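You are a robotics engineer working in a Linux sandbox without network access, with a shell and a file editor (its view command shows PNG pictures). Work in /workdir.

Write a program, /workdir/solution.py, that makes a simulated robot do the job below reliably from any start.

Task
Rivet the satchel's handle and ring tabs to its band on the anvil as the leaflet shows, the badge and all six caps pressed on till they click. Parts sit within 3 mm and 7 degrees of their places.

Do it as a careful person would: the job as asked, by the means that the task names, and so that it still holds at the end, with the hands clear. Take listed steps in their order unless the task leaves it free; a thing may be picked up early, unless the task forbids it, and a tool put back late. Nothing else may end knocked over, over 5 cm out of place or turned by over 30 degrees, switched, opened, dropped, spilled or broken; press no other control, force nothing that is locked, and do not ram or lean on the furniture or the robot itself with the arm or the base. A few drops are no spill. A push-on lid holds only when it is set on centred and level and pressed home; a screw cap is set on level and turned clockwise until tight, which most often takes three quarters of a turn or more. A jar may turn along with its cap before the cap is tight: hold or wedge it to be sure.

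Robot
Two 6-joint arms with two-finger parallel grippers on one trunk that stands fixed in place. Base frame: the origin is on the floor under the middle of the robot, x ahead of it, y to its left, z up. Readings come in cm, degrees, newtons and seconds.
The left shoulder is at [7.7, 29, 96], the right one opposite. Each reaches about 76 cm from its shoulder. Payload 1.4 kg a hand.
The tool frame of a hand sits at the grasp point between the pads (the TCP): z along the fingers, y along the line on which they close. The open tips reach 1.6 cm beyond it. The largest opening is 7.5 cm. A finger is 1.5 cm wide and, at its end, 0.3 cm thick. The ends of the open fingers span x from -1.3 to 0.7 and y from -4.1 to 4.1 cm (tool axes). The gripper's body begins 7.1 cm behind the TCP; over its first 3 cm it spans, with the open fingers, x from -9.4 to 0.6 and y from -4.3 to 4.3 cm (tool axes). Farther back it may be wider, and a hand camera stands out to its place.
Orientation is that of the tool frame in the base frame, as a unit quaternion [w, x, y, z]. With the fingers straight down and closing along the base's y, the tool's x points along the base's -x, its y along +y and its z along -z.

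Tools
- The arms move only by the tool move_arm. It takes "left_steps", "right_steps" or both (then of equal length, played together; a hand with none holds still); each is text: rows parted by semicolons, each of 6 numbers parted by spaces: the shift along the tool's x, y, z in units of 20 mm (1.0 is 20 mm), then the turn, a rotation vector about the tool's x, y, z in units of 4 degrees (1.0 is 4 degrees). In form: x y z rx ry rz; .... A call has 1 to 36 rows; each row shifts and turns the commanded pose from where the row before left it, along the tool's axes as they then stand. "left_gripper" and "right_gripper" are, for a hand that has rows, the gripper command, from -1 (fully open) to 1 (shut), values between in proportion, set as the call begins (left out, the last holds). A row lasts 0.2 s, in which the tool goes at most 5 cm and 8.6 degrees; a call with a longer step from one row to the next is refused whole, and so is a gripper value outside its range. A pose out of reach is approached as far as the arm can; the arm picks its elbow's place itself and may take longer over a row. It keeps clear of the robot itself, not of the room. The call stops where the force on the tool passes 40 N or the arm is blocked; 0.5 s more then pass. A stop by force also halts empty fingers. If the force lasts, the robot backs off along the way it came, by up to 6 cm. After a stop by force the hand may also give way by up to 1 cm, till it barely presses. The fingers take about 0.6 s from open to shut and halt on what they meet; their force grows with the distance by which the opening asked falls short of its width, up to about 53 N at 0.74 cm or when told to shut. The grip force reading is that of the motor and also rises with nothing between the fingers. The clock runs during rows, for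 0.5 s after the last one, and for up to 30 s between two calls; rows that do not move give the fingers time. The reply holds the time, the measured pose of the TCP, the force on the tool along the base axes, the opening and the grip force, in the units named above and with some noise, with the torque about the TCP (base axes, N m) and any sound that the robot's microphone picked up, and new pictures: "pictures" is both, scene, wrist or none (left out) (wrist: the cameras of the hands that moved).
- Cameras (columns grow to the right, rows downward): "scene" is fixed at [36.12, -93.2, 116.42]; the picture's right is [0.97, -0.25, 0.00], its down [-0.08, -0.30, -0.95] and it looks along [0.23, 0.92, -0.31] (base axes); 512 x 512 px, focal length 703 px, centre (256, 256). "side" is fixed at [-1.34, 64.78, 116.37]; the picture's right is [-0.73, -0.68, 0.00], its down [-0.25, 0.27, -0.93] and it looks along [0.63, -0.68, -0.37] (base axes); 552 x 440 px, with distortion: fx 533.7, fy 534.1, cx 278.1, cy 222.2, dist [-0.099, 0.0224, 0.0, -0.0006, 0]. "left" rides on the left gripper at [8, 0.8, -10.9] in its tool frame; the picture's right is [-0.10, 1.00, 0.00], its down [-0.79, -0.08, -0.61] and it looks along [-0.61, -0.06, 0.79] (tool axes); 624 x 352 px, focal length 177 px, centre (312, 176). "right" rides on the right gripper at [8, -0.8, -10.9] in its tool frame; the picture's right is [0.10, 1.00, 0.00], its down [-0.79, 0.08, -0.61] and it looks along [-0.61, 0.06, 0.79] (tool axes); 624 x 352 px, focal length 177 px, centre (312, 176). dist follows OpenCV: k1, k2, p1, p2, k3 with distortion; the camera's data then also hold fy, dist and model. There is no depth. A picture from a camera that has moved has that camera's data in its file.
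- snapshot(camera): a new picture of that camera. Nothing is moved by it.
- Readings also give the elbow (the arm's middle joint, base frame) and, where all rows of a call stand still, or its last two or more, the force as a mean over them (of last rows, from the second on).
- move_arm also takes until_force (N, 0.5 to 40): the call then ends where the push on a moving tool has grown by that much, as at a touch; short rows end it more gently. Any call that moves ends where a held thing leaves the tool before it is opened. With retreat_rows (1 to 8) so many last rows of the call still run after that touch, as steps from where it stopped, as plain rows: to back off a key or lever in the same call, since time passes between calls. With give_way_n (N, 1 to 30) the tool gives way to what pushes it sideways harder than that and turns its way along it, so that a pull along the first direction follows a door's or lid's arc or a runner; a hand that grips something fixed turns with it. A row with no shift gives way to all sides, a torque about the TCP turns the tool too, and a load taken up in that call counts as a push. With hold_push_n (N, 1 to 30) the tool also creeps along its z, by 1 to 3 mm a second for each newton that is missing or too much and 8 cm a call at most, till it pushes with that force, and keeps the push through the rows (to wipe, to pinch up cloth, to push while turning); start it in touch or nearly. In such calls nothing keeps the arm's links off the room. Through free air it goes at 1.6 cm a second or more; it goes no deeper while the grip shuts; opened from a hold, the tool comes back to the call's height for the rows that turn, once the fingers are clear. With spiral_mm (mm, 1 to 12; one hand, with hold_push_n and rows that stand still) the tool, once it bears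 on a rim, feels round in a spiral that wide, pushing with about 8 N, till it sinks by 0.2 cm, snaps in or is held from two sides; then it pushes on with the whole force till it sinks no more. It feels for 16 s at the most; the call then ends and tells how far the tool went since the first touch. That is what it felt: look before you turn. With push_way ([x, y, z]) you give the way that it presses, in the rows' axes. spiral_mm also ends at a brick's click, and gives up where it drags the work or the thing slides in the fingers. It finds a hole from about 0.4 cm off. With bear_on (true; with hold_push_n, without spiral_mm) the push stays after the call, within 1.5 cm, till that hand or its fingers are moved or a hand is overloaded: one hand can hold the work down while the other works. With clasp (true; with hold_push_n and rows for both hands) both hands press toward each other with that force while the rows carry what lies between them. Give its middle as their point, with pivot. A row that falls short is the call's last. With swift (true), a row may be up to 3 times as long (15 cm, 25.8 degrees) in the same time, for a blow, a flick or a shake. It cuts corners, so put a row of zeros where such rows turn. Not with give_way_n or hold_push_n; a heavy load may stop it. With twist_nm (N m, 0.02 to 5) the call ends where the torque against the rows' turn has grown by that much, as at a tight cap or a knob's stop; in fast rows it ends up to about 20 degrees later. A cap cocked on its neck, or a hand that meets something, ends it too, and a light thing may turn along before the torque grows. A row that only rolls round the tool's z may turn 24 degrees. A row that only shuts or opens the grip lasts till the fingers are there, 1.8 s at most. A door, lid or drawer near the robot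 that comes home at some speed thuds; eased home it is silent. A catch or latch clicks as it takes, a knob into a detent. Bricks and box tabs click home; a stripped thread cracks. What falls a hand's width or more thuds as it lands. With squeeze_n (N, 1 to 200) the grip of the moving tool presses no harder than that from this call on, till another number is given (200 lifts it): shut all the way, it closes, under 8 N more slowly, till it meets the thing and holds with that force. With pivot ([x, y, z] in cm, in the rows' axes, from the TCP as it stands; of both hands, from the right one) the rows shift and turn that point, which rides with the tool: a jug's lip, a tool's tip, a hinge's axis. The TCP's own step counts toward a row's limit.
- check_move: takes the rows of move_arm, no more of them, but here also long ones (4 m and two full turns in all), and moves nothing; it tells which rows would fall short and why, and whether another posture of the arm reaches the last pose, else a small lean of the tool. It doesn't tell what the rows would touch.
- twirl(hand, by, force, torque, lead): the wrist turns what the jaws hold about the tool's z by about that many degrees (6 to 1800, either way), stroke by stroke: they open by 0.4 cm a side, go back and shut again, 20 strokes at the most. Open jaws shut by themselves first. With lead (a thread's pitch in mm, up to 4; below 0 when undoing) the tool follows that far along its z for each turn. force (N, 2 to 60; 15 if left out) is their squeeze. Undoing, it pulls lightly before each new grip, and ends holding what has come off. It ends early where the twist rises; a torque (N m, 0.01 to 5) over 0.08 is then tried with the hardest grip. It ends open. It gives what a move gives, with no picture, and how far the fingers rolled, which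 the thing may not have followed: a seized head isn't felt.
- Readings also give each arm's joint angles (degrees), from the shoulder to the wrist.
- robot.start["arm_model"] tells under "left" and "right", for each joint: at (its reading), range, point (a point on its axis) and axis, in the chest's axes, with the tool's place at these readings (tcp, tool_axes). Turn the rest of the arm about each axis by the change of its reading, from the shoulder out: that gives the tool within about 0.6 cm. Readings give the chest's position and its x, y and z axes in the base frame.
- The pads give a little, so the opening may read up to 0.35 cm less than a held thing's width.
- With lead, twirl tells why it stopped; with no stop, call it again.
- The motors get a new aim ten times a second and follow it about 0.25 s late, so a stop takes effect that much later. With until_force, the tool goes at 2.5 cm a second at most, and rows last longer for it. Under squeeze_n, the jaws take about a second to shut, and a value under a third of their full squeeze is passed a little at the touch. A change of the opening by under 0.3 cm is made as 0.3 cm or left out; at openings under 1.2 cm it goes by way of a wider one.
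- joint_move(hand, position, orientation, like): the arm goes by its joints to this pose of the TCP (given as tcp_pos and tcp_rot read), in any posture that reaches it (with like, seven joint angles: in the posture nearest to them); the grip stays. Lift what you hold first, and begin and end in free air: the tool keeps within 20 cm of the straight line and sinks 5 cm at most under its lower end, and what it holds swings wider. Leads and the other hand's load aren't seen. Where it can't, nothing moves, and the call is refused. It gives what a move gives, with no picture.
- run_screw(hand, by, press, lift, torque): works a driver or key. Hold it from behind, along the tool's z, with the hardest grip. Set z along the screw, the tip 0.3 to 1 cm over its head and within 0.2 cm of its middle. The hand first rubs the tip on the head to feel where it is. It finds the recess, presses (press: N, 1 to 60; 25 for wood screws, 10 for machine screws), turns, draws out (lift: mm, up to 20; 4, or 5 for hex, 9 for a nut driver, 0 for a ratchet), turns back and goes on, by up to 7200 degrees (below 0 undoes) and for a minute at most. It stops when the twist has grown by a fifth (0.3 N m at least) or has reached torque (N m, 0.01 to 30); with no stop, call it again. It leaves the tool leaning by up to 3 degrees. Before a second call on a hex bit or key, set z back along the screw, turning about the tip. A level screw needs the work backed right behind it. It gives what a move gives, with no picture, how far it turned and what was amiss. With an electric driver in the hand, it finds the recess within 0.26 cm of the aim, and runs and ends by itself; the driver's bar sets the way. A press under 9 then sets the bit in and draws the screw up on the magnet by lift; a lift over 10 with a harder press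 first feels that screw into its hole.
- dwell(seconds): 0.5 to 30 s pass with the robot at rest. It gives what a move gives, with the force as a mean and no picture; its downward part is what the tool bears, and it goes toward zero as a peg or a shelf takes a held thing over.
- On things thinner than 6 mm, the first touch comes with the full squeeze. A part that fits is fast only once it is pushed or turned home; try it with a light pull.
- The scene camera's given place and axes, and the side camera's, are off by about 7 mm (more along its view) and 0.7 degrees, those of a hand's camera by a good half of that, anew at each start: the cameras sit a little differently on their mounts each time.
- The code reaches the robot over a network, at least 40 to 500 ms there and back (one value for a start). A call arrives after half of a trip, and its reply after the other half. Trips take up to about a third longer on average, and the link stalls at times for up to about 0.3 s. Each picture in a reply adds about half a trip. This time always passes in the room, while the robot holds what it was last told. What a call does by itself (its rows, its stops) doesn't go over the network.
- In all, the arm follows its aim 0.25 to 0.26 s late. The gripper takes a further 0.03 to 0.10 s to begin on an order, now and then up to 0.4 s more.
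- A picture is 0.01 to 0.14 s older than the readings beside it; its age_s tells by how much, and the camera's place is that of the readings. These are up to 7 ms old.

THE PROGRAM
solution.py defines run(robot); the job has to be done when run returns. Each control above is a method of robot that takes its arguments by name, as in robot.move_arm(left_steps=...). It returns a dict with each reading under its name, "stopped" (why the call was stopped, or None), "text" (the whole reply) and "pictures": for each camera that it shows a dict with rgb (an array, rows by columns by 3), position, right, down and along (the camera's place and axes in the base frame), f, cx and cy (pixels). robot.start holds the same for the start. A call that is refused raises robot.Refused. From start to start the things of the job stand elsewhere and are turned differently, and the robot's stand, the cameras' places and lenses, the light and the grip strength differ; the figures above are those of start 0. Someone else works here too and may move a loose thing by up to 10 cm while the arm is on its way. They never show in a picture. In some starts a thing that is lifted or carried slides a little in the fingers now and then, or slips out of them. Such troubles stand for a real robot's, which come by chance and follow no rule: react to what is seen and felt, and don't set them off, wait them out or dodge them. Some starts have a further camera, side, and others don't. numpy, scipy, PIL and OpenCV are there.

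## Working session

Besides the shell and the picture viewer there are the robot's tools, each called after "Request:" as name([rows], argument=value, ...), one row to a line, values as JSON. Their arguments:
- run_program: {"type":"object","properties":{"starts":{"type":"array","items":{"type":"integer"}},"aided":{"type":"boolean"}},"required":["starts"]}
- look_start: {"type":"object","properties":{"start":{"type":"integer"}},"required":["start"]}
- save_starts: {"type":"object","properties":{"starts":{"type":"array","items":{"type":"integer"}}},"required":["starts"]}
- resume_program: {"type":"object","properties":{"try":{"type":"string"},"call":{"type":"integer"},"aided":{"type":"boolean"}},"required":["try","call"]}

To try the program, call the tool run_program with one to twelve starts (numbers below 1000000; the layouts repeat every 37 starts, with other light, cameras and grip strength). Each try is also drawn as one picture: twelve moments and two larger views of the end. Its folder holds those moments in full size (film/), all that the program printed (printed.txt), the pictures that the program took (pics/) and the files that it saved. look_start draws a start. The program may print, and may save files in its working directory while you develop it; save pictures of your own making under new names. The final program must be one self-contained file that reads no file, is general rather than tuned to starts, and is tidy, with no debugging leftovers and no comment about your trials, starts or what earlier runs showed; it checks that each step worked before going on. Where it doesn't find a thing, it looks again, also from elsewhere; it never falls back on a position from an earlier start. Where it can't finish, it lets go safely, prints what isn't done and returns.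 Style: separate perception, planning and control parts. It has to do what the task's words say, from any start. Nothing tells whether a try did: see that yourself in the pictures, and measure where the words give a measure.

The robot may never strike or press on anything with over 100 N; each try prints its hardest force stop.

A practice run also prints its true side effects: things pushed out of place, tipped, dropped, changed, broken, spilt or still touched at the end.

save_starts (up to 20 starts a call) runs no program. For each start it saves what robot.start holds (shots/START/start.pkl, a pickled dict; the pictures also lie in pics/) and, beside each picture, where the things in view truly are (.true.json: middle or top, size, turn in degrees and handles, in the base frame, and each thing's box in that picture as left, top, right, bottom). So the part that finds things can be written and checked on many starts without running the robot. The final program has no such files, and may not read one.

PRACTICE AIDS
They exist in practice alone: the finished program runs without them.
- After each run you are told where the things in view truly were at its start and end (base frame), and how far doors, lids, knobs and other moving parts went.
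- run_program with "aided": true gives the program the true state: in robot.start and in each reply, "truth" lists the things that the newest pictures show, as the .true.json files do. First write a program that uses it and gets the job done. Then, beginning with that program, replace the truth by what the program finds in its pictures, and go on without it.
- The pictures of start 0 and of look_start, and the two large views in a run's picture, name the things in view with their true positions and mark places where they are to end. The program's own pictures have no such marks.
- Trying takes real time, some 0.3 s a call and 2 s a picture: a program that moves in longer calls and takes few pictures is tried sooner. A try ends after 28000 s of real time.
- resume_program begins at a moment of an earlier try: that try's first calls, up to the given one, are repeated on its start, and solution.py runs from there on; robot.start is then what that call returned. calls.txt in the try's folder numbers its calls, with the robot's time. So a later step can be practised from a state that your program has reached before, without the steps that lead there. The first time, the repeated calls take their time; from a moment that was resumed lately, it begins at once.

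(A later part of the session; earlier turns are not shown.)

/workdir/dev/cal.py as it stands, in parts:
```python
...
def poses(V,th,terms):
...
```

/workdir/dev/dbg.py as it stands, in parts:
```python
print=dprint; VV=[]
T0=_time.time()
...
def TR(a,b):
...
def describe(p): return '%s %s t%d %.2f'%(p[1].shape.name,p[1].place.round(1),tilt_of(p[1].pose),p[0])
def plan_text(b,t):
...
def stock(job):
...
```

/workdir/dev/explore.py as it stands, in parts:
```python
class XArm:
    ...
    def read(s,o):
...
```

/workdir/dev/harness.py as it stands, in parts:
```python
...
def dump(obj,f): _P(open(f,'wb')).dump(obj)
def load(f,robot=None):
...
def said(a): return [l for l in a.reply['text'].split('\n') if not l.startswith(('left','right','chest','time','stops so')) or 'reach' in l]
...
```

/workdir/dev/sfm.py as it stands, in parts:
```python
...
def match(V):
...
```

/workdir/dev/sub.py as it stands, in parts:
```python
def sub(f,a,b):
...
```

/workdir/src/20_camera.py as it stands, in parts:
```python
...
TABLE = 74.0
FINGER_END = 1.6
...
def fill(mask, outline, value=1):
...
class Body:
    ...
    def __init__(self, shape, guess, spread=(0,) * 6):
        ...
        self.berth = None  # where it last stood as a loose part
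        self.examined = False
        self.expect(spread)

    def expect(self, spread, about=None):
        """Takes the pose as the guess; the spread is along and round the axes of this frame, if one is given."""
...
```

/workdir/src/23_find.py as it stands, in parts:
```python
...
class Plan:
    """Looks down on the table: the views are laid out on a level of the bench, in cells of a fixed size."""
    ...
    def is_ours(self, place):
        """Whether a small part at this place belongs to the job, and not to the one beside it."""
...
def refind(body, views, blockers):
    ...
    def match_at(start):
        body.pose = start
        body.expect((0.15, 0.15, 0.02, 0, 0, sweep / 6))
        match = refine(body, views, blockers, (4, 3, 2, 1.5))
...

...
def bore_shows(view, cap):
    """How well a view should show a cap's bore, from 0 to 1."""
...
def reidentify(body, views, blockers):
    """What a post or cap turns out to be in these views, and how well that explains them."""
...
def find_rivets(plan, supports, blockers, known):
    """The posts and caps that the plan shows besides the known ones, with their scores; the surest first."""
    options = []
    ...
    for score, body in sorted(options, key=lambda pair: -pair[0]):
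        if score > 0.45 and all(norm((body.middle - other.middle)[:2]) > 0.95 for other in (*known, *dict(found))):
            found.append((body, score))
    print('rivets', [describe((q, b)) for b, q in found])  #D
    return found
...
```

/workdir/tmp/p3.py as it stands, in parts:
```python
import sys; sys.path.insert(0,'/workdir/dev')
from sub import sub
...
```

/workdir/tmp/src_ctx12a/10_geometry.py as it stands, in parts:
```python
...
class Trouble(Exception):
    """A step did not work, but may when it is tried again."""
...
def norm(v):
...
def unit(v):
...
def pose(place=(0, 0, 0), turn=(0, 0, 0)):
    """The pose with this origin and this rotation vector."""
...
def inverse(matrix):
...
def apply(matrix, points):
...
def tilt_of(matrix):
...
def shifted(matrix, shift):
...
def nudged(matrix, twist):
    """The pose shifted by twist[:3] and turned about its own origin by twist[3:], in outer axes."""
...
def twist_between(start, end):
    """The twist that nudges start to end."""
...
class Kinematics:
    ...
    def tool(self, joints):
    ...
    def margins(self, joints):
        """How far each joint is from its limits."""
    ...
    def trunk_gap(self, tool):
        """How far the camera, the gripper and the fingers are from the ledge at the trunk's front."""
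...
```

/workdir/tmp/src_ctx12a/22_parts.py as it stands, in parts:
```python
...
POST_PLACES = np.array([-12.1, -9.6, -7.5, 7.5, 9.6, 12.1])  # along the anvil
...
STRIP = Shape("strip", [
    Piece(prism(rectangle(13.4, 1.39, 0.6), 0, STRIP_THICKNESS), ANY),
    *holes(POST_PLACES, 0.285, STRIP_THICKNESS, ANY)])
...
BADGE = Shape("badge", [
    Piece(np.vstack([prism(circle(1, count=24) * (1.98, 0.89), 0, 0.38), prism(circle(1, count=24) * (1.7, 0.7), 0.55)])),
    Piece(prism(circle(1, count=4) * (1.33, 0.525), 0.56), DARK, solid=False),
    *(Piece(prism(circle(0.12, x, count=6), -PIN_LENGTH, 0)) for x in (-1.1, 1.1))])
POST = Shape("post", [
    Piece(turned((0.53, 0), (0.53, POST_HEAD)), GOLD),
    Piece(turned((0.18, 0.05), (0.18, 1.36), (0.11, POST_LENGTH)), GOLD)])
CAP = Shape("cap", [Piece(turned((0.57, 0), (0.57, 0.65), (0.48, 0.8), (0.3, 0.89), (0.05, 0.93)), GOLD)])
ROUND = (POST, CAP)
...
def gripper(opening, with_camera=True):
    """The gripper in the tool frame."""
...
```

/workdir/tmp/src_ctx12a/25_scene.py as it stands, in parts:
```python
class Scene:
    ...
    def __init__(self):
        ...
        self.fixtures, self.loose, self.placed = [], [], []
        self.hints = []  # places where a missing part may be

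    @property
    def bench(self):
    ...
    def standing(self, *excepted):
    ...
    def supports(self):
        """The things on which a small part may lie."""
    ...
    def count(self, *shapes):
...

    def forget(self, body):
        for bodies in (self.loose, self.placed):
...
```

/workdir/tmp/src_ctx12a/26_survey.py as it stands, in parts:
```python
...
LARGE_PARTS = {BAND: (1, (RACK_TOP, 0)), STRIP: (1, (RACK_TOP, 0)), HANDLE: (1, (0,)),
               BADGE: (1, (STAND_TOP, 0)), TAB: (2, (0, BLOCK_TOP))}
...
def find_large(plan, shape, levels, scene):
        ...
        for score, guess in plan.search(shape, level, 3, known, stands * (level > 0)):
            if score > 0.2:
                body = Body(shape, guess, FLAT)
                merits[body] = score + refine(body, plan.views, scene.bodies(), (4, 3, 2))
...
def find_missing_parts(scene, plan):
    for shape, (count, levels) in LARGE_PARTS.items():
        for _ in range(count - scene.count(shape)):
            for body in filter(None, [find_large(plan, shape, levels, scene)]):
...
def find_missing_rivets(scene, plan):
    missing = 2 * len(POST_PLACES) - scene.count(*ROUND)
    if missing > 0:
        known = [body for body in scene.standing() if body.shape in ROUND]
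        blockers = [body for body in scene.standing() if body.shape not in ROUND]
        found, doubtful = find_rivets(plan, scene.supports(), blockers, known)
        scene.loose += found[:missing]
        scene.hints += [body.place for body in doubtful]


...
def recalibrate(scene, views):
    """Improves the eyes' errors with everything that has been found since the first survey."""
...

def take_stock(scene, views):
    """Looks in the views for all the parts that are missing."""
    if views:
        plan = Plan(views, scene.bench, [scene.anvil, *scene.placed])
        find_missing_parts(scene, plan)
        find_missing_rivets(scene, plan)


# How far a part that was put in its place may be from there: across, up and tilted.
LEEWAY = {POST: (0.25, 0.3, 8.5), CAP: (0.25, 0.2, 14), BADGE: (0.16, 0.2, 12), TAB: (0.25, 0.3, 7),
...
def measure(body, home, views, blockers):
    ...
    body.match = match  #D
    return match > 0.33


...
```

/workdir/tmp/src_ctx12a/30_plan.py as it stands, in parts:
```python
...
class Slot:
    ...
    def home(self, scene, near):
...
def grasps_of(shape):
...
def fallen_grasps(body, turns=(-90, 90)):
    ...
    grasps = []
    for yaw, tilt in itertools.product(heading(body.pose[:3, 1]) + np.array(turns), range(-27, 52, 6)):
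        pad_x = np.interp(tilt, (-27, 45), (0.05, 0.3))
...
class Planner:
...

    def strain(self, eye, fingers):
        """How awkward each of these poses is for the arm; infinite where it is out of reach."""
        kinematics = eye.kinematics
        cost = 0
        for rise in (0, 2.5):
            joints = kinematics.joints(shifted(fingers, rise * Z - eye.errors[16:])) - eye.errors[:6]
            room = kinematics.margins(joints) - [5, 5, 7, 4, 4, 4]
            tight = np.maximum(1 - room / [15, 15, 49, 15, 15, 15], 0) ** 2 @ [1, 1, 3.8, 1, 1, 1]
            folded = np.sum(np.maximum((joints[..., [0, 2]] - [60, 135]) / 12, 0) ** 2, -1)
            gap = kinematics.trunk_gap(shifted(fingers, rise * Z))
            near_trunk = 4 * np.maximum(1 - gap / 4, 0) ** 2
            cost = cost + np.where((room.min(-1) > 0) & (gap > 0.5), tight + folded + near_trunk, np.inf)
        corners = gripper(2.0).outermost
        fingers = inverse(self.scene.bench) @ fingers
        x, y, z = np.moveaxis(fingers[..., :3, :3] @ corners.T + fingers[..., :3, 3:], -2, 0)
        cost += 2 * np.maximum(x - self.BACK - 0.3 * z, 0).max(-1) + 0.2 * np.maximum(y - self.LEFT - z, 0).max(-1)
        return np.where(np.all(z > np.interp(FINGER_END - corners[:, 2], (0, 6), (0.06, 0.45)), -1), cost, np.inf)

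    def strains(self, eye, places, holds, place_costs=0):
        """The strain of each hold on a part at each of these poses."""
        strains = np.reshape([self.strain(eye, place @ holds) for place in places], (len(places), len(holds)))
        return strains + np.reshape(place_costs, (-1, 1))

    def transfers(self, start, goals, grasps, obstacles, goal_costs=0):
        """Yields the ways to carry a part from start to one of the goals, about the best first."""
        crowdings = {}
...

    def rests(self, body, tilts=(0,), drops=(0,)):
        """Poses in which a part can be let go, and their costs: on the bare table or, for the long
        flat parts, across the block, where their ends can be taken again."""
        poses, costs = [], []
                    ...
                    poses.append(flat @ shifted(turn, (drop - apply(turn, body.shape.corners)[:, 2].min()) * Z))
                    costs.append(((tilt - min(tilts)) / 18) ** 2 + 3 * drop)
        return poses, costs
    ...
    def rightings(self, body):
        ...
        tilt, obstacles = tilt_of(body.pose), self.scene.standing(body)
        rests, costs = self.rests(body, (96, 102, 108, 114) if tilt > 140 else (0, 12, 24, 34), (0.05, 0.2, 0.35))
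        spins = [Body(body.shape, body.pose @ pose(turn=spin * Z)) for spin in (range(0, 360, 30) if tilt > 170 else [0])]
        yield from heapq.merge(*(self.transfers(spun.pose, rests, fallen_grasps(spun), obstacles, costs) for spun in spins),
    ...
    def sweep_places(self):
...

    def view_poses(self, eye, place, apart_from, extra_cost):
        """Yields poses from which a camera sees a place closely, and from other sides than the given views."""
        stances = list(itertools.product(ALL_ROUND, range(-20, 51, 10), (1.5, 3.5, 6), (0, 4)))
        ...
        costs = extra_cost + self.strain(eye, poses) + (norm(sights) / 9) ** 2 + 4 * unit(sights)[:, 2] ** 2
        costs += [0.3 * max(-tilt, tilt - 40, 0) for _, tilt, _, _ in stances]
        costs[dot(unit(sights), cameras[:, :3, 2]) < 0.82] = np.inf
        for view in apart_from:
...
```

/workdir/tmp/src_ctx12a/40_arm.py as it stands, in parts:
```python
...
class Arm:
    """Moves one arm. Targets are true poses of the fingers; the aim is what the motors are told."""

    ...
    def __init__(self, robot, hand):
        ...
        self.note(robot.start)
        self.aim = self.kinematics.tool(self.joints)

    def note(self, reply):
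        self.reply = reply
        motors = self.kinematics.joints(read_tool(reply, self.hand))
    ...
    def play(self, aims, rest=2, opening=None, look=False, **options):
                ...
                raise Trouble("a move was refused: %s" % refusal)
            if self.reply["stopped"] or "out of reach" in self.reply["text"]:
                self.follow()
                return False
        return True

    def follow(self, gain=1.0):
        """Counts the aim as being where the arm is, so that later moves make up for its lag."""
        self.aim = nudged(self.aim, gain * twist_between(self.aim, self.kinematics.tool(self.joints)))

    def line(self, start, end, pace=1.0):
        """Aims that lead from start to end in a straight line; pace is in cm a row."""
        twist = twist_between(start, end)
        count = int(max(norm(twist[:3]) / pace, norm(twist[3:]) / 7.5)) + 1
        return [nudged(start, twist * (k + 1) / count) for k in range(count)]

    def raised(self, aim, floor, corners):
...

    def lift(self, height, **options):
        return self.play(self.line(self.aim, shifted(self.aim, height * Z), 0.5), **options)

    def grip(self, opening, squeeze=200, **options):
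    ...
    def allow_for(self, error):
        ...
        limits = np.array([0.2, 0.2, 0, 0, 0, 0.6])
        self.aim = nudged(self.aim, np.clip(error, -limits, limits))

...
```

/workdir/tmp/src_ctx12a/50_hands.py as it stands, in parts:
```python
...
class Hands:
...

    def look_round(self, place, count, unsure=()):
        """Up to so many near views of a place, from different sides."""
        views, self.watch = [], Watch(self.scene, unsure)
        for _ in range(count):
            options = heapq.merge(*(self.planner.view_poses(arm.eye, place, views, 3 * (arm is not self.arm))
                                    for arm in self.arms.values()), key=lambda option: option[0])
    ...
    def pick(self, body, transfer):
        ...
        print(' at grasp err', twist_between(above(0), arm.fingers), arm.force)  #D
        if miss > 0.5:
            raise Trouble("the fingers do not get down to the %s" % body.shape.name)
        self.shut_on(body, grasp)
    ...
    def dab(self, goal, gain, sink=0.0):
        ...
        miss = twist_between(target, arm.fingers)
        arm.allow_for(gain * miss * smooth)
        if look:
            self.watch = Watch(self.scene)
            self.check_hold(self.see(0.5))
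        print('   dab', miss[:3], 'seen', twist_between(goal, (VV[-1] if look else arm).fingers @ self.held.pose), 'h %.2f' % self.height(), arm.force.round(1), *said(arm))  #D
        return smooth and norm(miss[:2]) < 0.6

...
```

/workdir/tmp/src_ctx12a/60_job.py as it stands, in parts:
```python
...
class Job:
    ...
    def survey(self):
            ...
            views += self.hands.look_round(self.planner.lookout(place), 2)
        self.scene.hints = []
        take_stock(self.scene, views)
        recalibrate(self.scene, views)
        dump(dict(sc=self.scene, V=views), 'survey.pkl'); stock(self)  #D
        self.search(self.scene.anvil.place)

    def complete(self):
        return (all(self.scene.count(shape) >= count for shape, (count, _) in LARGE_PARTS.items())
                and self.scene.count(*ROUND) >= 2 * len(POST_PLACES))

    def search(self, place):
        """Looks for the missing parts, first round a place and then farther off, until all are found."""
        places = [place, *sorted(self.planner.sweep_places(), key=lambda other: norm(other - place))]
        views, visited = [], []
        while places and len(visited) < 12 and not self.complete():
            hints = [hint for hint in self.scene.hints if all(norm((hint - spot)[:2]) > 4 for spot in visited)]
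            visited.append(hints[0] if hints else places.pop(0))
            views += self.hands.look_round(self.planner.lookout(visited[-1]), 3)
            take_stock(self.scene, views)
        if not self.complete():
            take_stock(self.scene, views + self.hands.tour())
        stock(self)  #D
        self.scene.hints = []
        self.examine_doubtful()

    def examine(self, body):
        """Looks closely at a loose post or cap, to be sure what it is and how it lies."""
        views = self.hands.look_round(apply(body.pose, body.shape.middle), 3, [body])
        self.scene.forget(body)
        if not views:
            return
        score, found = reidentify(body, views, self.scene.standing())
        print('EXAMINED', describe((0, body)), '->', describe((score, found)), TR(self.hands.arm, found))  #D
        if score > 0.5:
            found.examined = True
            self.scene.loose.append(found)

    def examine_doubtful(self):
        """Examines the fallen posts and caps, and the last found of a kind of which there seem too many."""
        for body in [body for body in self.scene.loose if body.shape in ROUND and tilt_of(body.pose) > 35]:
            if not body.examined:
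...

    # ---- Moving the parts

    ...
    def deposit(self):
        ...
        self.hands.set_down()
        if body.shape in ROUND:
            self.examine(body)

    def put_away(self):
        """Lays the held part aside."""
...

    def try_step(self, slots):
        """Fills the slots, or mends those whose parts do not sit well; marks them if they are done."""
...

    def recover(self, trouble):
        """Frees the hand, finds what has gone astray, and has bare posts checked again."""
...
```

```bash
cd /workdir && cat > tmp/ed1.py <<'E'
import sys; sys.path.insert(0,'/workdir/dev'); from sub import sub
sub('20', "        self.examined = False\n", "        self.certainty = np.inf  # how well a post or cap matched, until it has been looked at closely\n")
sub('25', "        self.hints = []  # places where a missing part may be\n",
"""        self.hints = []  # places where a missing part may be
        self.ghosts = {}  # posts and caps that a close look has not borne out, with their scores
""")
sub('25', '''    def forget(self, body):''', '''    def missing(self, shape):
        return max(LARGE_PARTS.get(shape, [len(POST_PLACES)])[0] - self.count(shape), 0)

    def complete(self):
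        return not any(self.missing(shape) for shape in (*LARGE_PARTS, *ROUND))

    def doubtful(self):
        """The posts and caps that need a close look: all but the clear, upright posts."""
        return [body for body in self.loose if body.certainty < (
            0.8 if body.shape is POST and tilt_of(body.pose) < 35 and self.count(POST) <= len(POST_PLACES) else np.inf)]

    def forget(self, body):''')
sub('26', '''    for shape, (count, levels) in LARGE_PARTS.items():
        for _ in range(count - scene.count(shape)):''', '''    for shape, (_, levels) in LARGE_PARTS.items():
        for _ in range(scene.missing(shape)):''')
sub('26', '''    missing = 2 * len(POST_PLACES) - scene.count(*ROUND)
    if missing > 0:
        known = [body for body in scene.standing() if body.shape in ROUND]
        blockers = [body for body in scene.standing() if body.shape not in ROUND]
        found, doubtful = find_rivets(plan, scene.supports(), blockers, known)
        scene.loose += found[:missing]
        scene.hints += [body.place for body in doubtful]
''', '''    missing = scene.missing(POST) + scene.missing(CAP)
    if missing:
        known = [body for body in (*scene.standing(), *scene.ghosts) if body.shape in ROUND]
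        blockers = [body for body in scene.standing() if body.shape not in ROUND]
        scene.loose += find_rivets(plan, scene.supports(), blockers, known)[:missing]
''')
sub('26', '''def take_stock(scene, views):
    """Looks in the views for all the parts that are missing."""
    if views:
        plan = Plan(views, scene.bench, [scene.anvil, *scene.placed])
        find_missing_parts(scene, plan)
        find_missing_rivets(scene, plan)


''', '')
sub('26', "            if score > 0.2:\n", "            if score > 0.2 and (shape is not BADGE or plan.is_ours(guess[:3, 3])):\n")
sub('23', '''    """The posts and caps that the plan shows besides the known ones, with their scores; the surest first."""''',
'''    """The posts and caps that the plan shows besides the known ones; the surest first."""''')
sub('23', '''for other in (*known, *dict(found))):
            found.append((body, score))
    print('rivets', [describe((q, b)) for b, q in found])  #D''', '''for other in (*known, *found)):
            body.certainty = score
            found.append(body)
    print('rivets', [describe((b.certainty, b)) for b in found])  #D''')
sub('23', "body.expect((0.15, 0.15, 0.02, 0, 0, sweep / 6))", "body.expect((0.15, 0.15, 0.1 if body.shape in ROUND else 0.02, 0, 0, sweep / 6))")

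# planning
sub('30', "range(-27, 52, 6)):", "range(-33, 52, 6)):")
sub('30', '''    def rests(self, body, tilts=(0,), drops=(0,)):
        """Poses in which a part can be let go, and their costs: on the bare table or, for the long
        flat parts, across the block, where their ends can be taken again."""''', '''    def rests(self, body, tilts=(0,), drops=(0,)):
        """Poses in which a part can be let go, and their costs, which grow from tilt to tilt: on the
        bare table or, for the long flat parts, across the block, where their ends can be taken again."""''')
sub('30', "costs.append(((tilt - min(tilts)) / 18) ** 2 + 3 * drop)", "costs.append(0.5 * tilts.index(tilt) ** 2 + 3 * drop)")
sub('30', "self.rests(body, (96, 102, 108, 114) if tilt > 140 else (0, 12, 24, 34), (0.05, 0.2, 0.35))", "self.rests(body, (90, 93, 96, 99, 102) if tilt > 140 else (0, 12, 24, 34), (0.05, 0.2, 0.4, 0.7))")
sub('30', '''    def view_poses(self, eye, place, apart_from, extra_cost):
        """Yields poses from which a camera sees a place closely, and from other sides than the given views."""''',
'''    def view_poses(self, eye, place, apart_from, along, extra_cost):
        """Yields poses from which a camera sees a place closely, from other sides than the given
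        views, and rather along this direction."""''')
sub('30', "        costs += [0.3 * max(-tilt, tilt - 40, 0) for _, tilt, _, _ in stances]\n",
"        costs += [0.3 * max(-tilt, tilt - 40, 0) for _, tilt, _, _ in stances] - 20 * unit(sights) @ along\n")

# control
sub('40', '''        self.aim = self.kinematics.tool(self.joints)

    def note''', '''        self.aim = self.kinematics.tool(self.joints)
        self.lead = np.eye(4)  # from the aim, as it is counted here, to what the motors are really told

    def note''')
sub('40', '''            if self.reply["stopped"] or "out of reach" in self.reply["text"]:
                self.follow()
                return False
        return True

    def follow(self, gain=1.0):
        """Counts the aim as being where the arm is, so that later moves make up for its lag."""
        self.aim = nudged(self.aim, gain * twist_between(self.aim, self.kinematics.tool(self.joints)))
''', '''            if self.reply["stopped"] or "out of reach" in self.reply["text"]:
                reset = "now the measured one" in self.reply["text"]
                self.aim = (inverse(self.lead) if reset else np.eye(4)) @ self.kinematics.tool(self.joints)
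                return False
        return True

    def recount(self, twist):
        """Counts the aim as lying elsewhere by this twist, so that later moves end less far by it."""
        aim = nudged(self.aim, twist)
        self.lead, self.aim = self.lead @ self.aim @ inverse(aim), aim

    def follow(self, gain):
        """Counts the aim as being nearer to where the arm is, so that later moves make up for its lag."""
        self.recount(gain * twist_between(self.aim, self.kinematics.tool(self.joints)))
''')
sub('40', '''        self.aim = nudged(self.aim, np.clip(error, -limits, limits))''', '''        self.recount(np.clip(error, -limits, limits))''')
sub('40', '''    def lift(self, height, **options):
        return self.play(self.line(self.aim, shifted(self.aim, height * Z), 0.5), **options)
''', '''    def lift(self, height):
        """Goes up, and also forward if the trunk is in the way."""
        if not self.play(self.line(self.aim, shifted(self.aim, height * Z), 0.5)) and "body" in self.reply["text"]:
            self.play(self.line(self.aim, shifted(self.aim, (5, 0, height)), 0.5))
''')
sub('40', '''    """Moves one arm. Targets are true poses of the fingers; the aim is what the motors are told."""''',
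'''    """Moves one arm. Targets are true poses of the fingers; aims are poses as the motors read them."""''')
sub('50', '''    def look_round(self, place, count, unsure=()):
        """Up to so many near views of a place, from different sides."""''', '''    def look_round(self, place, count, unsure=(), along=0 * Z):
        """Up to so many near views of a place, from different sides, or else along a direction."""''')
sub('50', "view_poses(arm.eye, place, views, 3 * (arm is not self.arm))", "view_poses(arm.eye, place, views, along, 3 * (arm is not self.arm))")
sub('50', '''        arm.allow_for(gain * miss * smooth)
        if look:''', '''        arm.allow_for(gain * miss * smooth)
        if not smooth:
            print('   KICK', said(arm))  #D
            arm.lift(2.5)
            return False
        if look:''')
sub('50', "        return smooth and norm(miss[:2]) < 0.6", "        return norm(miss[:2]) < 0.6")
sub('50', '''        if miss > 0.5:
            raise Trouble("the fingers do not get down to the %s" % body.shape.name)''', '''        if miss > 0.5:
            raise Astray([body], body.place)''')

# job
s=open('/workdir/src/60_job.py').read()
a=s.index("        self.scene.hints = []\n        take_stock(self.scene, views)\n"); b=s.index("    # ---- Moving the parts")
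s=s[:a]+'''        self.scene.hints = []
        self.take_stock(views)
        recalibrate(self.scene, views)
        dump(dict(sc=self.scene, V=views), 'survey.pkl'); stock(self)  #D
        self.search(self.scene.anvil.place)

    def take_stock(self, views):
        """Looks in the views for all the missing parts, and closely at the doubtful ones."""
        plan = Plan(views, self.scene.bench, [self.scene.anvil, *self.scene.placed])
        find_missing_parts(self.scene, plan)
        for _ in range(3):
            find_missing_rivets(self.scene, plan)
            if all([self.examine(body) for body in self.scene.doubtful()]) and not self.scene.doubtful():
                break

    def search(self, place):
        """Looks for the missing parts, first round a place and then farther off, until all are found."""
        scene = self.scene
        places = [place, *sorted(self.planner.sweep_places(), key=lambda other: norm(other - place))]
        views, visited = [], []
        while places and len(visited) < 12 and not scene.complete():
            hints = [hint for hint in scene.hints if all(norm((hint - spot)[:2]) > 4 for spot in visited)]
            visited.append(hints[0] if hints else places.pop(0))
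            views += self.hands.look_round(self.planner.lookout(visited[-1]), 3)
            if views:
                self.take_stock(views)
        if not scene.complete():
            self.take_stock(views + self.hands.tour())
        for body in sorted(scene.ghosts, key=scene.ghosts.get, reverse=True):
            if scene.ghosts[body] > 0.4 and scene.missing(body.shape):
                scene.loose.append(body)
        scene.hints, scene.ghosts = [], {}
        stock(self)  #D

    def examine(self, body):
        """Looks closely at a loose post or cap, to be sure what it is and how it lies; tells whether it is there."""
        blockers = self.scene.standing(body)
        views = self.hands.look_round(body.middle, 3, [body])
        score, found = reidentify(body, views, blockers) if views else (0, body)
        if score > 0.4 and found.shape is CAP and 35 < tilt_of(found.pose) < 140 and all(
                bore_shows(view, found) < 0.4 for view in views):
            views += self.hands.look_round(found.middle, 1, [body], found.pose[:3, 2])
            score, found = reidentify(found, views, blockers)
        print('EXAMINED', describe((min(body.certainty, 9), body)), '->', describe((score, found)), len(views), TR(self.hands.arm, found), 'call', self.hands.arm.robot.n)  #D
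        self.scene.forget(body)
        if score > 0.7:
            self.scene.loose.append(found)
        else:
            self.scene.ghosts[found] = score
        return score > 0.7

'''+s[b:]
open('/workdir/src/60_job.py','w').write(s)
sub('60', '''        if body.shape in ROUND:
            self.examine(body)

    def put_away''', '''        if body.shape in ROUND and not self.examine(body):
            self.search(body.place)

    def put_away''')
E
python3 tmp/ed1.py && ./mk.sh; cat dev/sub.py; grep -h "out of reach" runs/04*/log.txt | cut -c1-220 | sort | uniq -c | sort -rn | head -5; grep -h "^stopped" runs/04*/log.txt | sed 's/row [0-9]*//' | sort | uniq -c
```

```text
def sub(f,a,b):
    f='/workdir/src/'+[x for x in __import__('os').listdir('/workdir/src') if x.startswith(f)][0]
    s=open(f).read(); assert s.count(a)==1,(f,a,s.count(a)); open(f,'w').write(s.replace(a,b))
      7 right hand out of reach, approached as far as the arm can: row 1 (row 1: the arm would meet the robot's body; short by 0.4 cm and 0.0 degrees)
      2 right hand out of reach, approached as far as the arm can: row 4 (row 4: the arm is stretched; short by 0.5 cm and 0.0 degrees)
      2 right hand out of reach, approached as far as the arm can: row 3 (row 3: the arm is stretched; short by 0.5 cm and 0.0 degrees)
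      2 right hand out of reach, approached as far as the arm can: row 1 (row 1: the arm would meet the robot's body; short by 1.9 cm and 0.0 degrees)
      2 right hand out of reach, approached as far as the arm can: row 1 (row 1: the arm would meet the robot's body; short by 1.8 cm and 0.0 degrees)
      8 stopped in  (left hand): the force on the tool passed its limit at 40 N (the readings are from after the stop); the commanded pose is now the measured one
      1 stopped in  (left hand): the force on the tool passed its limit at 41 N (the readings are from after the stop); the commanded pose is now the measured one
      1 stopped in  (left hand): the force on the tool passed its limit at 44 N (the readings are from after the stop); the commanded pose is now the measured one
      4 stopped in  (left hand): the held thing left the tool; the commanded pose is now the measured one
      1 stopped in  (right hand): the arm was blocked (arm near the robot's body); the commanded pose is now the measured one
      2 stopped in  (right hand): the arm was blocked (hand on something outside); the commanded pose is now the measured one
      4 stopped in  (right hand): the arm was blocked; the commanded pose is now the measured one
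      3 stopped in  (right hand): the force on the tool passed its limit at 40 N (the readings are from after the stop); the commanded pose is now the measured one
      2 stopped in  (right hand): the held thing left the tool; the commanded pose is now the measured one
```

```bash
cd /workdir && grep -h "RESULT" runs/04[0-5]*/dev.txt | python3 -c "
import sys,re,collections,numpy as np
D=collections.defaultdict(list)
for l in sys.stdin:
    m=re.match(r' RESULT (.*?) at .* q ([\d.]+)',l)
    if m: D[m[1]].append(float(m[2]))
for k,v in D.items(): v=np.sort(v); print(k,len(v),v[:14],np.median(v))
"; nproc; free -g | head -2
```

```text
post 396 [0.11 0.4  0.4  0.41 0.42 0.44 0.45 0.45 0.49 0.49 0.49 0.5  0.5  0.5 ] 0.83
strip 25 [0.67 0.68 0.69 0.69 0.73 0.76 0.76 0.76 0.76 0.77 0.78 0.82 0.83 0.83] 0.83
band 22 [0.6  0.6  0.66 0.75 0.76 0.76 0.78 0.78 0.79 0.79 0.81 0.83 0.83 0.83] 0.8200000000000001
badge 19 [0.43 0.44 0.47 0.5  0.5  0.86 0.88 0.89 0.95 0.98 0.98 0.98 0.99 0.99] 0.98
ring tab 23 [0.52 0.7  0.72 0.74 0.75 0.76 0.8  0.81 0.81 0.83 0.83 0.84 0.84 0.84] 0.84
handle 11 [0.2  0.27 0.3  0.31 0.38 0.52 0.63 0.66 0.66 0.7  0.76] 0.52
cap 35 [0.29 0.63 0.64 0.68 0.73 0.73 0.78 0.79 0.81 0.81 0.83 0.83 0.84 0.84] 0.88
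2
               total        used        free      shared  buff/cache   available
Mem:               3           0           3           0           0           3
```

```bash
cd /workdir && grep -n "RESULT handle" runs/04[0-5]*/dev.txt | cut -c1-200; grep -n "RESULT post" runs/04[2-5]*/dev.txt | awk '{for(i=1;i<=NF;i++) if($i=="q" && $(i+1)<0.56) print}' | cut -c1-200 | head -20; grep -n "RESULT badge\|RESULT cap" runs/04[0-5]*/dev.txt | awk '{for(i=1;i<=NF;i++) if($i=="q" && $(i+1)<0.6) print}' | cut -c1-200
```

```text
runs/040_start13/dev.txt:386: RESULT handle at 0.0 cm from q 0.70 [ 0.01 -0.02  0.04 -0.06 -0.49  0.25] T [42.4, 3.9, 79.7] y90 t0 call 613
runs/040_start2/dev.txt:463: RESULT handle at 0.0 cm from q 0.30 [ 0.05  0.17  1.25 -1.01 -0.78 -0.17] T [42.5, 6.2, 77.9] y82 t17 call 674
runs/040_start3/dev.txt:302: RESULT handle at 0.0 cm from q 0.27 [-0.16 -0.06  0.43  0.04  5.27 -0.23] T [49.7, 13.3, 79.0] y70 t13 call 491
runs/040_start8/dev.txt:412: RESULT handle at 0.0 cm from q 0.38 [ 0.15  0.08 -0.15 -1.06 -6.54 -0.44] T [41.8, 13.9, 79.7] y-85 t0 call 613
runs/040_start9/dev.txt:214: RESULT handle at 0.0 cm from q 0.31 [-0.16 -0.15  0.57 -0.37  4.69 -0.45] T [47.7, 9.0, 80.3] y-88 t3 call 365
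runs/042_start16/dev.txt:468: RESULT handle at 0.0 cm from q 0.52 [-0.02  0.07  0.03 -0.2   0.14  0.09] T [37.4, 4.1, 79.7] y90 t0 call 584
runs/042_start3/dev.txt:428: RESULT handle at 0.0 cm from q 0.20 [-0.07  0.07 -0.07  0.19  1.88 -0.19] T [48.0, 9.0, 79.3] y87 t0 call 508
runs/042_start9/dev.txt:445: RESULT handle at 0.0 cm from q 0.63 [-0.08  0.08  0.03  0.02  0.88 -0.54] T [47.6, 9.1, 79.7] y-90 t0 call 623
runs/045_start13/dev.txt:254: RESULT handle at 0.0 cm from q 0.66 [ 0.01 -0.05  0.06 -0.06 -0.65 -0.02] T [42.5, 3.9, 79.7] y90 t0 call 455
runs/045_start6/dev.txt:339: RESULT handle at 0.0 cm from q 0.66 [-0.03 -0.03 -0.03 -0.02  0.08 -0.11] T [42.4, 13.8, 79.7] y90 t0 call 549
runs/045_start9/dev.txt:353: RESULT handle at 0.0 cm from q 0.76 [-0.09 -0.05 -0.   -0.09 -0.25  0.17] T [47.4, 8.9, 79.7] y-90 t0 call 508
runs/042_start0/dev.txt:65: RESULT post at 7.5 cm from t q 0.50 [ 0.06  0.11  0.05  1.61 -1.98  0.  ] T [52.6, 6.5, 77.2] y178 t0 call 144
runs/042_start16/dev.txt:87: RESULT post at 12.1 cm from  q 0.49 [ 0.11  0.28  0.09  6.   -5.28 -0.  ] T [37.5, 16.1, 77.2] y-100 t0 call 145
runs/042_start2/dev.txt:106: RESULT post at 12.1 cm from  q 0.51 [ 0.04  0.02  0.03 -0.26  0.73  0.  ] T [47.5, 21.0, 77.2] y-136 t0 call 187
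runs/042_start2/dev.txt:177: RESULT post at 9.6 cm from t q 0.52 [ 0.06  0.12  0.08  3.25 -0.03  0.  ] T [47.6, 18.6, 77.2] y86 t0 call 271
runs/042_start2/dev.txt:178: RESULT post at 7.5 cm from t q 0.53 [-0.03  0.08  0.04  1.74  0.33  0.  ] T [47.5, 16.5, 77.2] y-26 t0 call 271
runs/042_start2/dev.txt:227: RESULT post at 12.1 cm from  q 0.49 [ 0.02  0.    0.03 -0.51  1.96 -0.  ] T [47.5, 21.0, 77.2] y-136 t0 call 357
runs/042_start2/dev.txt:300: RESULT post at -12.1 cm from q 0.45 [ 0.02  0.01  0.08 -0.45 -1.15 -0.  ] T [47.5, -3.1, 77.2] y-40 t0 call 452
runs/042_start2/dev.txt:301: RESULT post at -9.6 cm from  q 0.54 [-0.02  0.06  0.15 -0.78  4.07  0.01] T [47.6, -0.6, 77.2] y12 t0 call 452
runs/042_start2/dev.txt:302: RESULT post at -7.5 cm from  q 0.42 [ 0.06 -0.06  0.09 -1.15 -0.52  0.  ] T [47.5, 1.4, 77.2] y-144 t0 call 452
runs/042_start21/dev.txt:202: RESULT post at 7.5 cm from t q 0.54 [-0.08  0.24  0.26  1.05  4.98  0.01] T [47.5, 1.5, 77.2] y-167 t0 call 332
runs/042_start21/dev.txt:707: RESULT post at 7.5 cm from t q 0.45 [-0.05  0.12 -0.   -7.04  2.8   0.01] T [47.6, 1.5, 77.2] y-122 t0 call 843
runs/042_start3/dev.txt:148: RESULT post at -7.5 cm from  q 0.54 [ 0.01  0.06  0.05 -0.73  0.5  -0.  ] T [47.5, 1.6, 77.2] y155 t0 call 204
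runs/042_start4/dev.txt:113: RESULT post at 12.1 cm from  q 0.49 [-0.04  0.09 -0.03  5.28 -1.76  0.  ] T [47.5, 6.1, 77.2] y70 t0 call 233
runs/042_start4/dev.txt:114: RESULT post at 9.6 cm from t q 0.50 [-0.02  0.03 -0.01  7.08  0.49 -0.  ] T [47.5, 3.6, 77.2] y-91 t0 call 233
runs/042_start4/dev.txt:115: RESULT post at 7.5 cm from t q 0.40 [-0.1   0.01  0.07  4.36  3.79  0.01] T [47.5, 1.5, 77.2] y-179 t0 call 233
runs/042_start4/dev.txt:200: RESULT post at -12.1 cm from q 0.40 [-0.04 -0.12 -0.01  0.68 -0.24  0.  ] T [47.5, -18.1, 77.2] y74 t0 call 331
runs/042_start4/dev.txt:201: RESULT post at -9.6 cm from  q 0.51 [-0.08 -0.27  0.05 -5.43 -0.06 -0.  ] T [47.4, -15.7, 77.2] y-96 t0 call 331
runs/042_start4/dev.txt:210: RESULT post at 12.1 cm from  q 0.50 [ 0.01  0.14  0.12  6.35 -1.51 -0.  ] T [47.5, 6.1, 77.2] y70 t0 call 353
runs/042_start4/dev.txt:211: RESULT post at 9.6 cm from t q 0.44 [-0.03  0.11  0.   -7.02  1.21 -0.  ] T [47.5, 3.6, 77.2] y-31 t0 call 353
runs/042_start4/dev.txt:212: RESULT post at 7.5 cm from t q 0.41 [-0.05  0.07 -0.01 -2.62 -2.66 -0.  ] T [47.5, 1.5, 77.2] y-179 t0 call 353
runs/040_start0/dev.txt:445: RESULT badge at 0.0 cm from  q 0.47 [-0.21  0.16  0.68 -2.8  26.09  1.55] None call 692
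runs/040_start5/dev.txt:283: RESULT badge at 0.0 cm from  q 0.44 [-0.33  0.05  0.55 15.63 12.44 12.28] None call 450
runs/042_start16/dev.txt:691: RESULT cap at -7.5 cm from t q 0.29 [-0.11 -0.1  -0.14 -0.74 -3.28  0.02] T [49.9, 0.8, 76.4] y86 t10 call 824
runs/042_start2/dev.txt:602: RESULT badge at 0.0 cm from  q 0.50 [ 0.   -0.2   0.91 -2.04  6.34  1.89] None call 701
runs/045_start10/dev.txt:194: RESULT badge at 0.0 cm from  q 0.43 [-0.18 -0.02  0.62  7.48 22.15 19.33] None call 310
runs/045_start3/dev.txt:283: RESULT badge at 0.0 cm from  q 0.50 [ 0.08  0.17  0.44 -4.39 -3.87  2.79] None call 390
```

```bash
cd /workdir && cat > tmp/ed2.py <<'E'
import sys; sys.path.insert(0,'/workdir/dev'); from sub import sub
sub('40', '''                reset = "now the measured one" in self.reply["text"]
                self.aim = (inverse(self.lead) if reset else np.eye(4)) @ self.kinematics.tool(self.joints)
''', '''                self.aim = self.kinematics.tool(self.joints)
                if self.reply["stopped"]:  # the motors are now told just this pose
                    self.aim = inverse(self.lead) @ self.aim
''')
sub('60', '''            if all([self.examine(body) for body in self.scene.doubtful()]) and not self.scene.doubtful():
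                break
''', '''            if not self.scene.doubtful():
                break
            for body in self.scene.doubtful():
                self.examine(body)
''')
sub('26', "    return match > 0.33\n", "    return match > (0.65 if body.shape is BADGE else 0.33)\n")
s=open('/workdir/src/60_job.py').read()
a=s.index("    def try_step(self, slots):"); b=s.index("    def recover(self, trouble):")
s=s[:a]+'''    def fill(self, slots):
        for slot in slots:
            self.take_for(slot)
            self.fit(slot)

    def check(self, slots):
        """Tells whether the parts of a step are right; mends those that are not."""
        first = slots[0]
        if first.proud and self.hands.snaps > self.snaps:
            return True
        views = self.look_at(slots)
        askew = self.inspect(slots, views)
        if first.shape is STRIP and (askew or not self.posts_stand(first, views)):
            self.relay(first.part, self.planner.returns(first.part, first.part.pose, grasps_of(STRIP)))
            raise Trouble("the strip does not go over the posts")
        self.fill(askew)
        return not askew and (not first.proud or self.hands.press_home(first.part))

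    def try_step(self, slots):
        if slots[0].shape is STRIP:
            self.clear_anvil()
        self.fill([slot for slot in slots if slot.part is None])
        if self.check(slots):
            self.snaps = self.hands.snaps
            for slot in slots:
                slot.done = True
                if slot.proud:
                    slot.part.pose = shifted(slot.home(self.scene, slot.part.pose), -slot.proud * Z)
            print('STEP DONE', slots[0], 'call', self.hands.arm.robot.n, 'real %.0f' % (_time.time() - T0))  #D

'''+s[b:]
s=s.replace("def fill(self, slots)","def fill_slots(self, slots)").replace("self.fill(","self.fill_slots(")
open('/workdir/src/60_job.py','w').write(s)
E
python3 tmp/ed2.py && ./mk.sh; cat tmp/plan.py | head -40
```

```text
exec(open('/workdir/dev/off.py').read())
import sys,time
from multiprocessing import Pool
def one(d):
    S=load(d+'/survey.pkl'); sc=S['sc']; eyes=list({v.eye:0 for v in S['V']}); P=Planner(sc,eyes); slots=[s for st in leaflet_steps() for s in st]; o=[]
    for b in sc.loose:
        goals=[g for s in slots if s.shape is b.shape for g in s.goals(sc)]
        if tilt_of(b.pose)>35: t=next(P.rightings(b),None); k='R'
        else:
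            t=next(P.deliveries(b,goals),None); k='D'
            if t is None or t.cost>9:
                c=t and round(t.cost); t=next(P.stopovers(b,goals),None); k='D%s S'%c
        if t is None or t.cost>9 or 'S' in k: o.append('%s(%.0f,%.0f) %s%s'%(b.shape.name,*b.place[:2],k,t and round(t.cost)))
    for s in slots:
        if s.shape in ROUND:
            c=P.prospects([pose((35,-15,74)),pose((35,15,74))],s.goals(sc),grasps_of(s.shape)).min()
            if c>4: o.append('slot %s %.1f: %.0f'%(s.shape.name,s.along,c))
    return d.split('_')[1]+': '+'; '.join(o)
with Pool(2) as p:
    for l in p.imap(one,[d for a in sys.argv[1:] for d in sorted(glob.glob('/workdir/runs/'+a))]): print(l)
```

```bash
cd /workdir && cat > tmp/rt.py <<'E'
exec(open('/workdir/dev/off.py').read())
import time
for d in ['045_start15','043_start8','044_start31']:
    S=load('/workdir/runs/'+d+'/survey.pkl'); sc=S['sc']; eyes=list({v.eye:0 for v in S['V']}); P=Planner(sc,eyes)
    for b in sc.loose:
        if tilt_of(b.pose)>35:
            t0=time.time()
            for t in itertools.islice(P.rightings(b),3):
                G=t.start@t.grasp.fingers; E=t.goal@t.grasp.fingers
                print(d,plan_text(b,t),'tilt %.0f -> %.0f'%(tilt_of(b.pose),tilt_of(t.goal)),'drop %.2f'%(apply(t.goal,b.shape.corners)[:,2].min()-74),'%.1fs'%(time.time()-t0))
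E
python3 tmp/rt.py
```

```text
045_start15 cap [51.5  0.8 74.9]->[38.6  5.1 74.7] left cost 8.7 tilt 51->33 az -0->-135 at [0.3 0.  0.3] tilt 180 -> 96 drop 0.05 54.5s
045_start15 cap [51.5  0.8 74.9]->[38.6  5.1 74.7] left cost 8.7 tilt 51->33 az -0->-150 at [0.3 0.  0.3] tilt 180 -> 96 drop 0.05 54.5s
045_start15 cap [51.5  0.8 74.9]->[30.6 23.1 74.7] left cost 8.7 tilt 51->33 az -0->-0 at [0.3 0.  0.3] tilt 180 -> 96 drop 0.05 54.5sTraceback (most recent call last):
  File "/workdir/tmp/rt.py", line 4, in <module>
    S=load('/workdir/runs/'+d+'/survey.pkl'); sc=S['sc']; eyes=list({v.eye:0 for v in S['V']}); P=Planner(sc,eyes)
  File "<string>", line 40, in load
FileNotFoundError: [Errno 2] No such file or directory: '/workdir/runs/043_start8/survey.pkl'
```

```bash
cd /workdir && cat > tmp/ed3.py <<'E'
import sys; sys.path.insert(0,'/workdir/dev'); from sub import sub
s=open('/workdir/src/30_plan.py').read()
a=s.index("    def strain(self, eye, fingers):"); b=s.index("    def transfers(self, start")
s=s[:a]+'''    def strain(self, eye, fingers):
        """How awkward each of these poses is for the arm; infinite where it is out of reach."""
        kinematics, corners = eye.kinematics, gripper(2.0).outermost
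        heights = fingers[..., 2, :3] @ corners.T + fingers[..., 2, 3:] - TABLE
        free = np.all(heights > np.interp(FINGER_END - corners[:, 2], (0, 6), (0.06, 0.45)), -1)
        fingers, costs = fingers[free], np.where(free, 0.0, np.inf)
        for rise in (0, 2.5):
            joints = kinematics.joints(shifted(fingers, rise * Z - eye.errors[16:])) - eye.errors[:6]
            room = kinematics.margins(joints) - [5, 5, 7, 4, 4, 4]
            tight = np.maximum(1 - room / [15, 15, 49, 15, 15, 15], 0) ** 2 @ [1, 1, 3.8, 1, 1, 1]
            folded = np.sum(np.maximum((joints[:, [0, 2]] - [60, 135]) / 12, 0) ** 2, -1)
            gap = kinematics.trunk_gap(shifted(fingers, rise * Z))
            near_trunk = 4 * np.maximum(1 - gap / 4, 0) ** 2
            costs[free] += np.where((room.min(-1) > 0) & (gap > 0.5), tight + folded + near_trunk, np.inf)
        fingers = inverse(self.scene.bench) @ fingers
        x, y, z = np.moveaxis(fingers[:, :3, :3] @ corners.T + fingers[:, :3, 3:], 1, 0)
        costs[free] += 2 * np.maximum(x - self.BACK - 0.3 * z, 0).max(-1) + 0.2 * np.maximum(y - self.LEFT - z, 0).max(-1)
        return costs

    def strains(self, eye, places, holds, place_costs=0):
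        """The strain of each hold on a part at each of these poses."""
        batches = np.array_split(np.reshape(places, (-1, 1, 4, 4)), len(places) * len(holds) // 5000 + 1)
        return np.vstack([self.strain(eye, batch @ holds) for batch in batches]) + np.reshape(place_costs, (-1, 1))

'''+s[b:]
open('/workdir/src/30_plan.py','w').write(s)
sub('30',"(90, 93, 96, 99, 102) if tilt > 140 else (0, 12, 24, 34), (0.05, 0.2, 0.4, 0.7))","(90, 96, 99, 102) if tilt > 140 else (0, 12, 24, 34), (0.05, 0.25, 0.6))")
sub('30',"range(0, 360, 30) if tilt > 170","range(0, 180, 15) if tilt > 170")
E
python3 tmp/ed3.py && ./mk.sh; ls runs/*/survey.pkl | tr '\n' ' '; sed -i "s/'043_start8','044_start31'/'042_start8','042_start31','042_start0'/" tmp/rt.py; python3 tmp/rt.py
```

```text
runs/035_start4/survey.pkl runs/036_start3/survey.pkl runs/036_start4/survey.pkl runs/036_start5/survey.pkl runs/037_start0/survey.pkl runs/037_start25/survey.pkl runs/037_start3/survey.pkl runs/037_start4/survey.pkl runs/037_start5/survey.pkl runs/037_start6/survey.pkl runs/037_start8/survey.pkl runs/037_start9/survey.pkl runs/040_start0/survey.pkl runs/040_start1/survey.pkl runs/040_start13/survey.pkl runs/040_start16/survey.pkl runs/040_start2/survey.pkl runs/040_start25/survey.pkl runs/040_start3/survey.pkl runs/040_start31/survey.pkl runs/040_start4/survey.pkl runs/040_start5/survey.pkl runs/040_start8/survey.pkl runs/040_start9/survey.pkl runs/042_start0/survey.pkl runs/042_start1/survey.pkl runs/042_start16/survey.pkl runs/042_start2/survey.pkl runs/042_start21/survey.pkl runs/042_start25/survey.pkl runs/042_start3/survey.pkl runs/042_start31/survey.pkl runs/042_start4/survey.pkl runs/042_start5/survey.pkl runs/042_start8/survey.pkl runs/042_start9/survey.pkl runs/045_start10/survey.pkl runs/045_start13/survey.pkl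 runs/045_start15/survey.pkl runs/045_start3/survey.pkl runs/045_start6/survey.pkl runs/045_start9/survey.pkl 045_start15 cap [51.5  0.8 74.9]->[38.6  5.1 75.3] right cost 7.9 tilt 45->36 az 60->150 at [0.3 0.  0.3] tilt 180 -> 99 drop 0.60 10.9s
045_start15 cap [51.5  0.8 74.9]->[30.6 -4.9 75.3] right cost 7.9 tilt 45->36 az 60->105 at [0.3 0.  0.3] tilt 180 -> 99 drop 0.60 10.9s
045_start15 cap [51.5  0.8 74.9]->[38.6  5.1 75.3] right cost 8.5 tilt 45->36 az 60->165 at [0.3 0.  0.3] tilt 180 -> 99 drop 0.60 11.0s
042_start8 cap [24.7  9.2 74.5]->[33.7  4.5 74.3] left cost 2.1 tilt 21->45 az 23->-105 at [0.1 0.  0.4] tilt 90 -> 24 drop 0.05 0.2s
042_start8 cap [24.7  9.2 74.5]->[25.7 -1.6 74.3] left cost 2.1 tilt 21->45 az 23->-135 at [0.1 0.  0.4] tilt 90 -> 24 drop 0.05 0.2s
042_start8 cap [24.7  9.2 74.5]->[33.7  4.5 74.3] left cost 2.2 tilt 21->45 az 23->45 at [0.1 0.  0.4] tilt 90 -> 24 drop 0.05 0.2s
042_start8 cap [29.6 -8.3 75.8]->[25.7 -1.6 74.6] left cost 14.8 tilt 9->47 az -149->-135 at [0.4 0.  0.5] tilt 90 -> 34 drop 0.25 0.3s
042_start8 cap [29.6 -8.3 75.8]->[33.7  2.5 74.6] left cost 14.8 tilt 9->47 az -149->-105 at [0.4 0.  0.5] tilt 90 -> 34 drop 0.25 0.3s
042_start8 cap [29.6 -8.3 75.8]->[27.7  6.4 74.6] left cost 14.8 tilt 9->47 az -149->-120 at [0.4 0.  0.5] tilt 90 -> 34 drop 0.25 0.3s
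042_start8 cap [46.3  6.1 74.9]->[25.7 -1.6 75.3] left cost 11.9 tilt 45->36 az 15->30 at [0.3 0.  0.3] tilt 180 -> 99 drop 0.60 7.9s
042_start8 cap [46.3  6.1 74.9]->[25.7 -1.6 75.3] left cost 11.9 tilt 45->36 az 15->15 at [0.3 0.  0.3] tilt 180 -> 99 drop 0.60 7.9s
042_start8 cap [46.3  6.1 74.9]->[25.7 -1.6 74.7] left cost 12.7 tilt 45->33 az 15->30 at [0.3 0.  0.3] tilt 180 -> 102 drop 0.05 7.9s
042_start31 cap [51.1  8.  74.9]->[46.5 -6.8 75.3] right cost 3.8 tilt 45->36 az 45->135 at [0.3 0.  0.3] tilt 180 -> 99 drop 0.60 1.7s
042_start31 cap [51.1  8.  74.9]->[40.5  1.2 75.3] right cost 3.8 tilt 45->36 az 45->150 at [0.3 0.  0.3] tilt 180 -> 99 drop 0.60 1.7s
042_start31 cap [51.1  8.  74.9]->[46.5 -6.8 75.3] right cost 3.8 tilt 45->36 az 75->135 at [0.3 0.  0.3] tilt 180 -> 99 drop 0.60 1.8s
042_start31 cap [ 48.  -10.5  76.1]->[46.5 -6.8 74.7] right cost 4.7 tilt 51->33 az 105->135 at [0.3 0.  0.3] tilt 180 -> 96 drop 0.05 6.0s
042_start31 cap [ 48.  -10.5  76.1]->[40.5  1.2 74.7] right cost 4.7 tilt 51->33 az 105->150 at [0.3 0.  0.3] tilt 180 -> 96 drop 0.05 6.0s
042_start31 cap [ 48.  -10.5  76.1]->[46.5 -6.8 74.7] right cost 4.7 tilt 51->33 az 90->135 at [0.3 0.  0.3] tilt 180 -> 96 drop 0.05 6.1s
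042_start0 cap [47.5  7.  74.6]->[41.7 -7.7 74.6] left cost 29.1 tilt 51->51 az -36->15 at [-0.1 -0.4  0.4] tilt 90 -> 90 drop 0.05 1.3s
042_start0 cap [47.5  7.  74.6]->[41.7 -7.7 74.6] left cost 29.1 tilt 51->51 az -36->0 at [-0.1 -0.4  0.4] tilt 90 -> 90 drop 0.05 1.3s
042_start0 cap [47.5  7.  74.6]->[41.7 -7.7 74.6] left cost 29.1 tilt 51->51 az -36->-15 at [-0.1 -0.4  0.4] tilt 90 -> 90 drop 0.05 1.3s
042_start0 post [ 54.9 -25.2  74.5]->[35.7 -3.7 74.6] right cost 30.9 tilt 9->9 az -5->-45 at [ 0.2 -0.   0.4] tilt 106 -> 106 drop 0.05 1.0s
042_start0 post [ 54.9 -25.2  74.5]->[35.7 -3.7 74.6] right cost 30.9 tilt 9->9 az -5->135 at [ 0.2 -0.   0.4] tilt 106 -> 106 drop 0.05 1.0s
042_start0 post [ 54.9 -25.2  74.5]->[35.7 -3.7 74.6] right cost 30.9 tilt 9->9 az -5->120 at [ 0.2 -0.   0.4] tilt 106 -> 106 drop 0.05 1.0s
```

```bash
cd /workdir && cat > tmp/rt2.py <<'E'
exec(open('/workdir/dev/off.py').read())
S=load('/workdir/runs/042_start0/survey.pkl'); sc=S['sc']; eyes=list({v.eye:0 for v in S['V']}); P=Planner(sc,eyes)
print([describe((0,b)) for b in sc.loose])
for b in sc.loose:
    if tilt_of(b.pose)>35:
        t=next(P.rightings(b)); G=t.start@t.grasp.fingers; E=t.goal@t.grasp.fingers
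        rests, costs = P.rests(b,(0, 12, 24, 34), (0.05, 0.25, 0.6))
        print(plan_text(b,t),P.strain(t.eye,G[None]),P.strain(t.eye,E[None]),P.prospects([t.goal],rests,fallen_grasps(b),costs),
          [(o.shape.name,round(g,2)) for o in sc.standing(b) for F in (G,E) if (g:=clearance_above(gripper(2.4),F,[o]))<0.6])
E
python3 tmp/rt2.py
```

```text
['band [53.7 22.6 76. ] t0 0.00', 'strip [52.6 29.2 76. ] t0 0.00', 'handle [68.9  2.3 74. ] t0 0.00', 'badge [39.   2.3 75.4] t0 0.00', 'ring tab [39.6 12.3 73.9] t0 0.00', 'ring tab [57.   4.3 74. ] t0 0.00', 'cap [ 35.4 -17.5  74. ] t0 0.00', 'cap [60.4 -7.6 74. ] t0 0.00', 'cap [ 32.8 -25.5  74. ] t0 0.00', 'post [ 60.  -14.5  73.9] t0 0.00', 'post [ 43.5 -19.7  74. ] t0 0.00', 'cap [ 68.2 -25.   74. ] t0 0.00', 'cap [46.8  2.3 73.9] t0 0.00', 'post [33.8 -8.9 74. ] t0 0.00', 'cap [47.5  7.  74.6] t90 0.00', 'post [ 61.5 -20.9  74. ] t0 0.00', 'post [ 65.7 -18.2  74. ] t0 0.00', 'post [ 54.9 -25.2  74.5] t105 0.00']
cap [47.5  7.  74.6]->[41.7 -7.7 74.6] left cost 29.1 tilt 51->51 az -36->15 at [-0.1 -0.4  0.4] [0.18] [0.] [1.25] [('anvil', np.float64(-0.08))]
post [ 54.9 -25.2  74.5]->[35.7 -3.7 74.6] right cost 30.9 tilt 9->9 az -5->-45 at [ 0.2 -0.   0.4] [1.28] [0.] [3.8] [('rivet block', np.float64(0.01))]
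```

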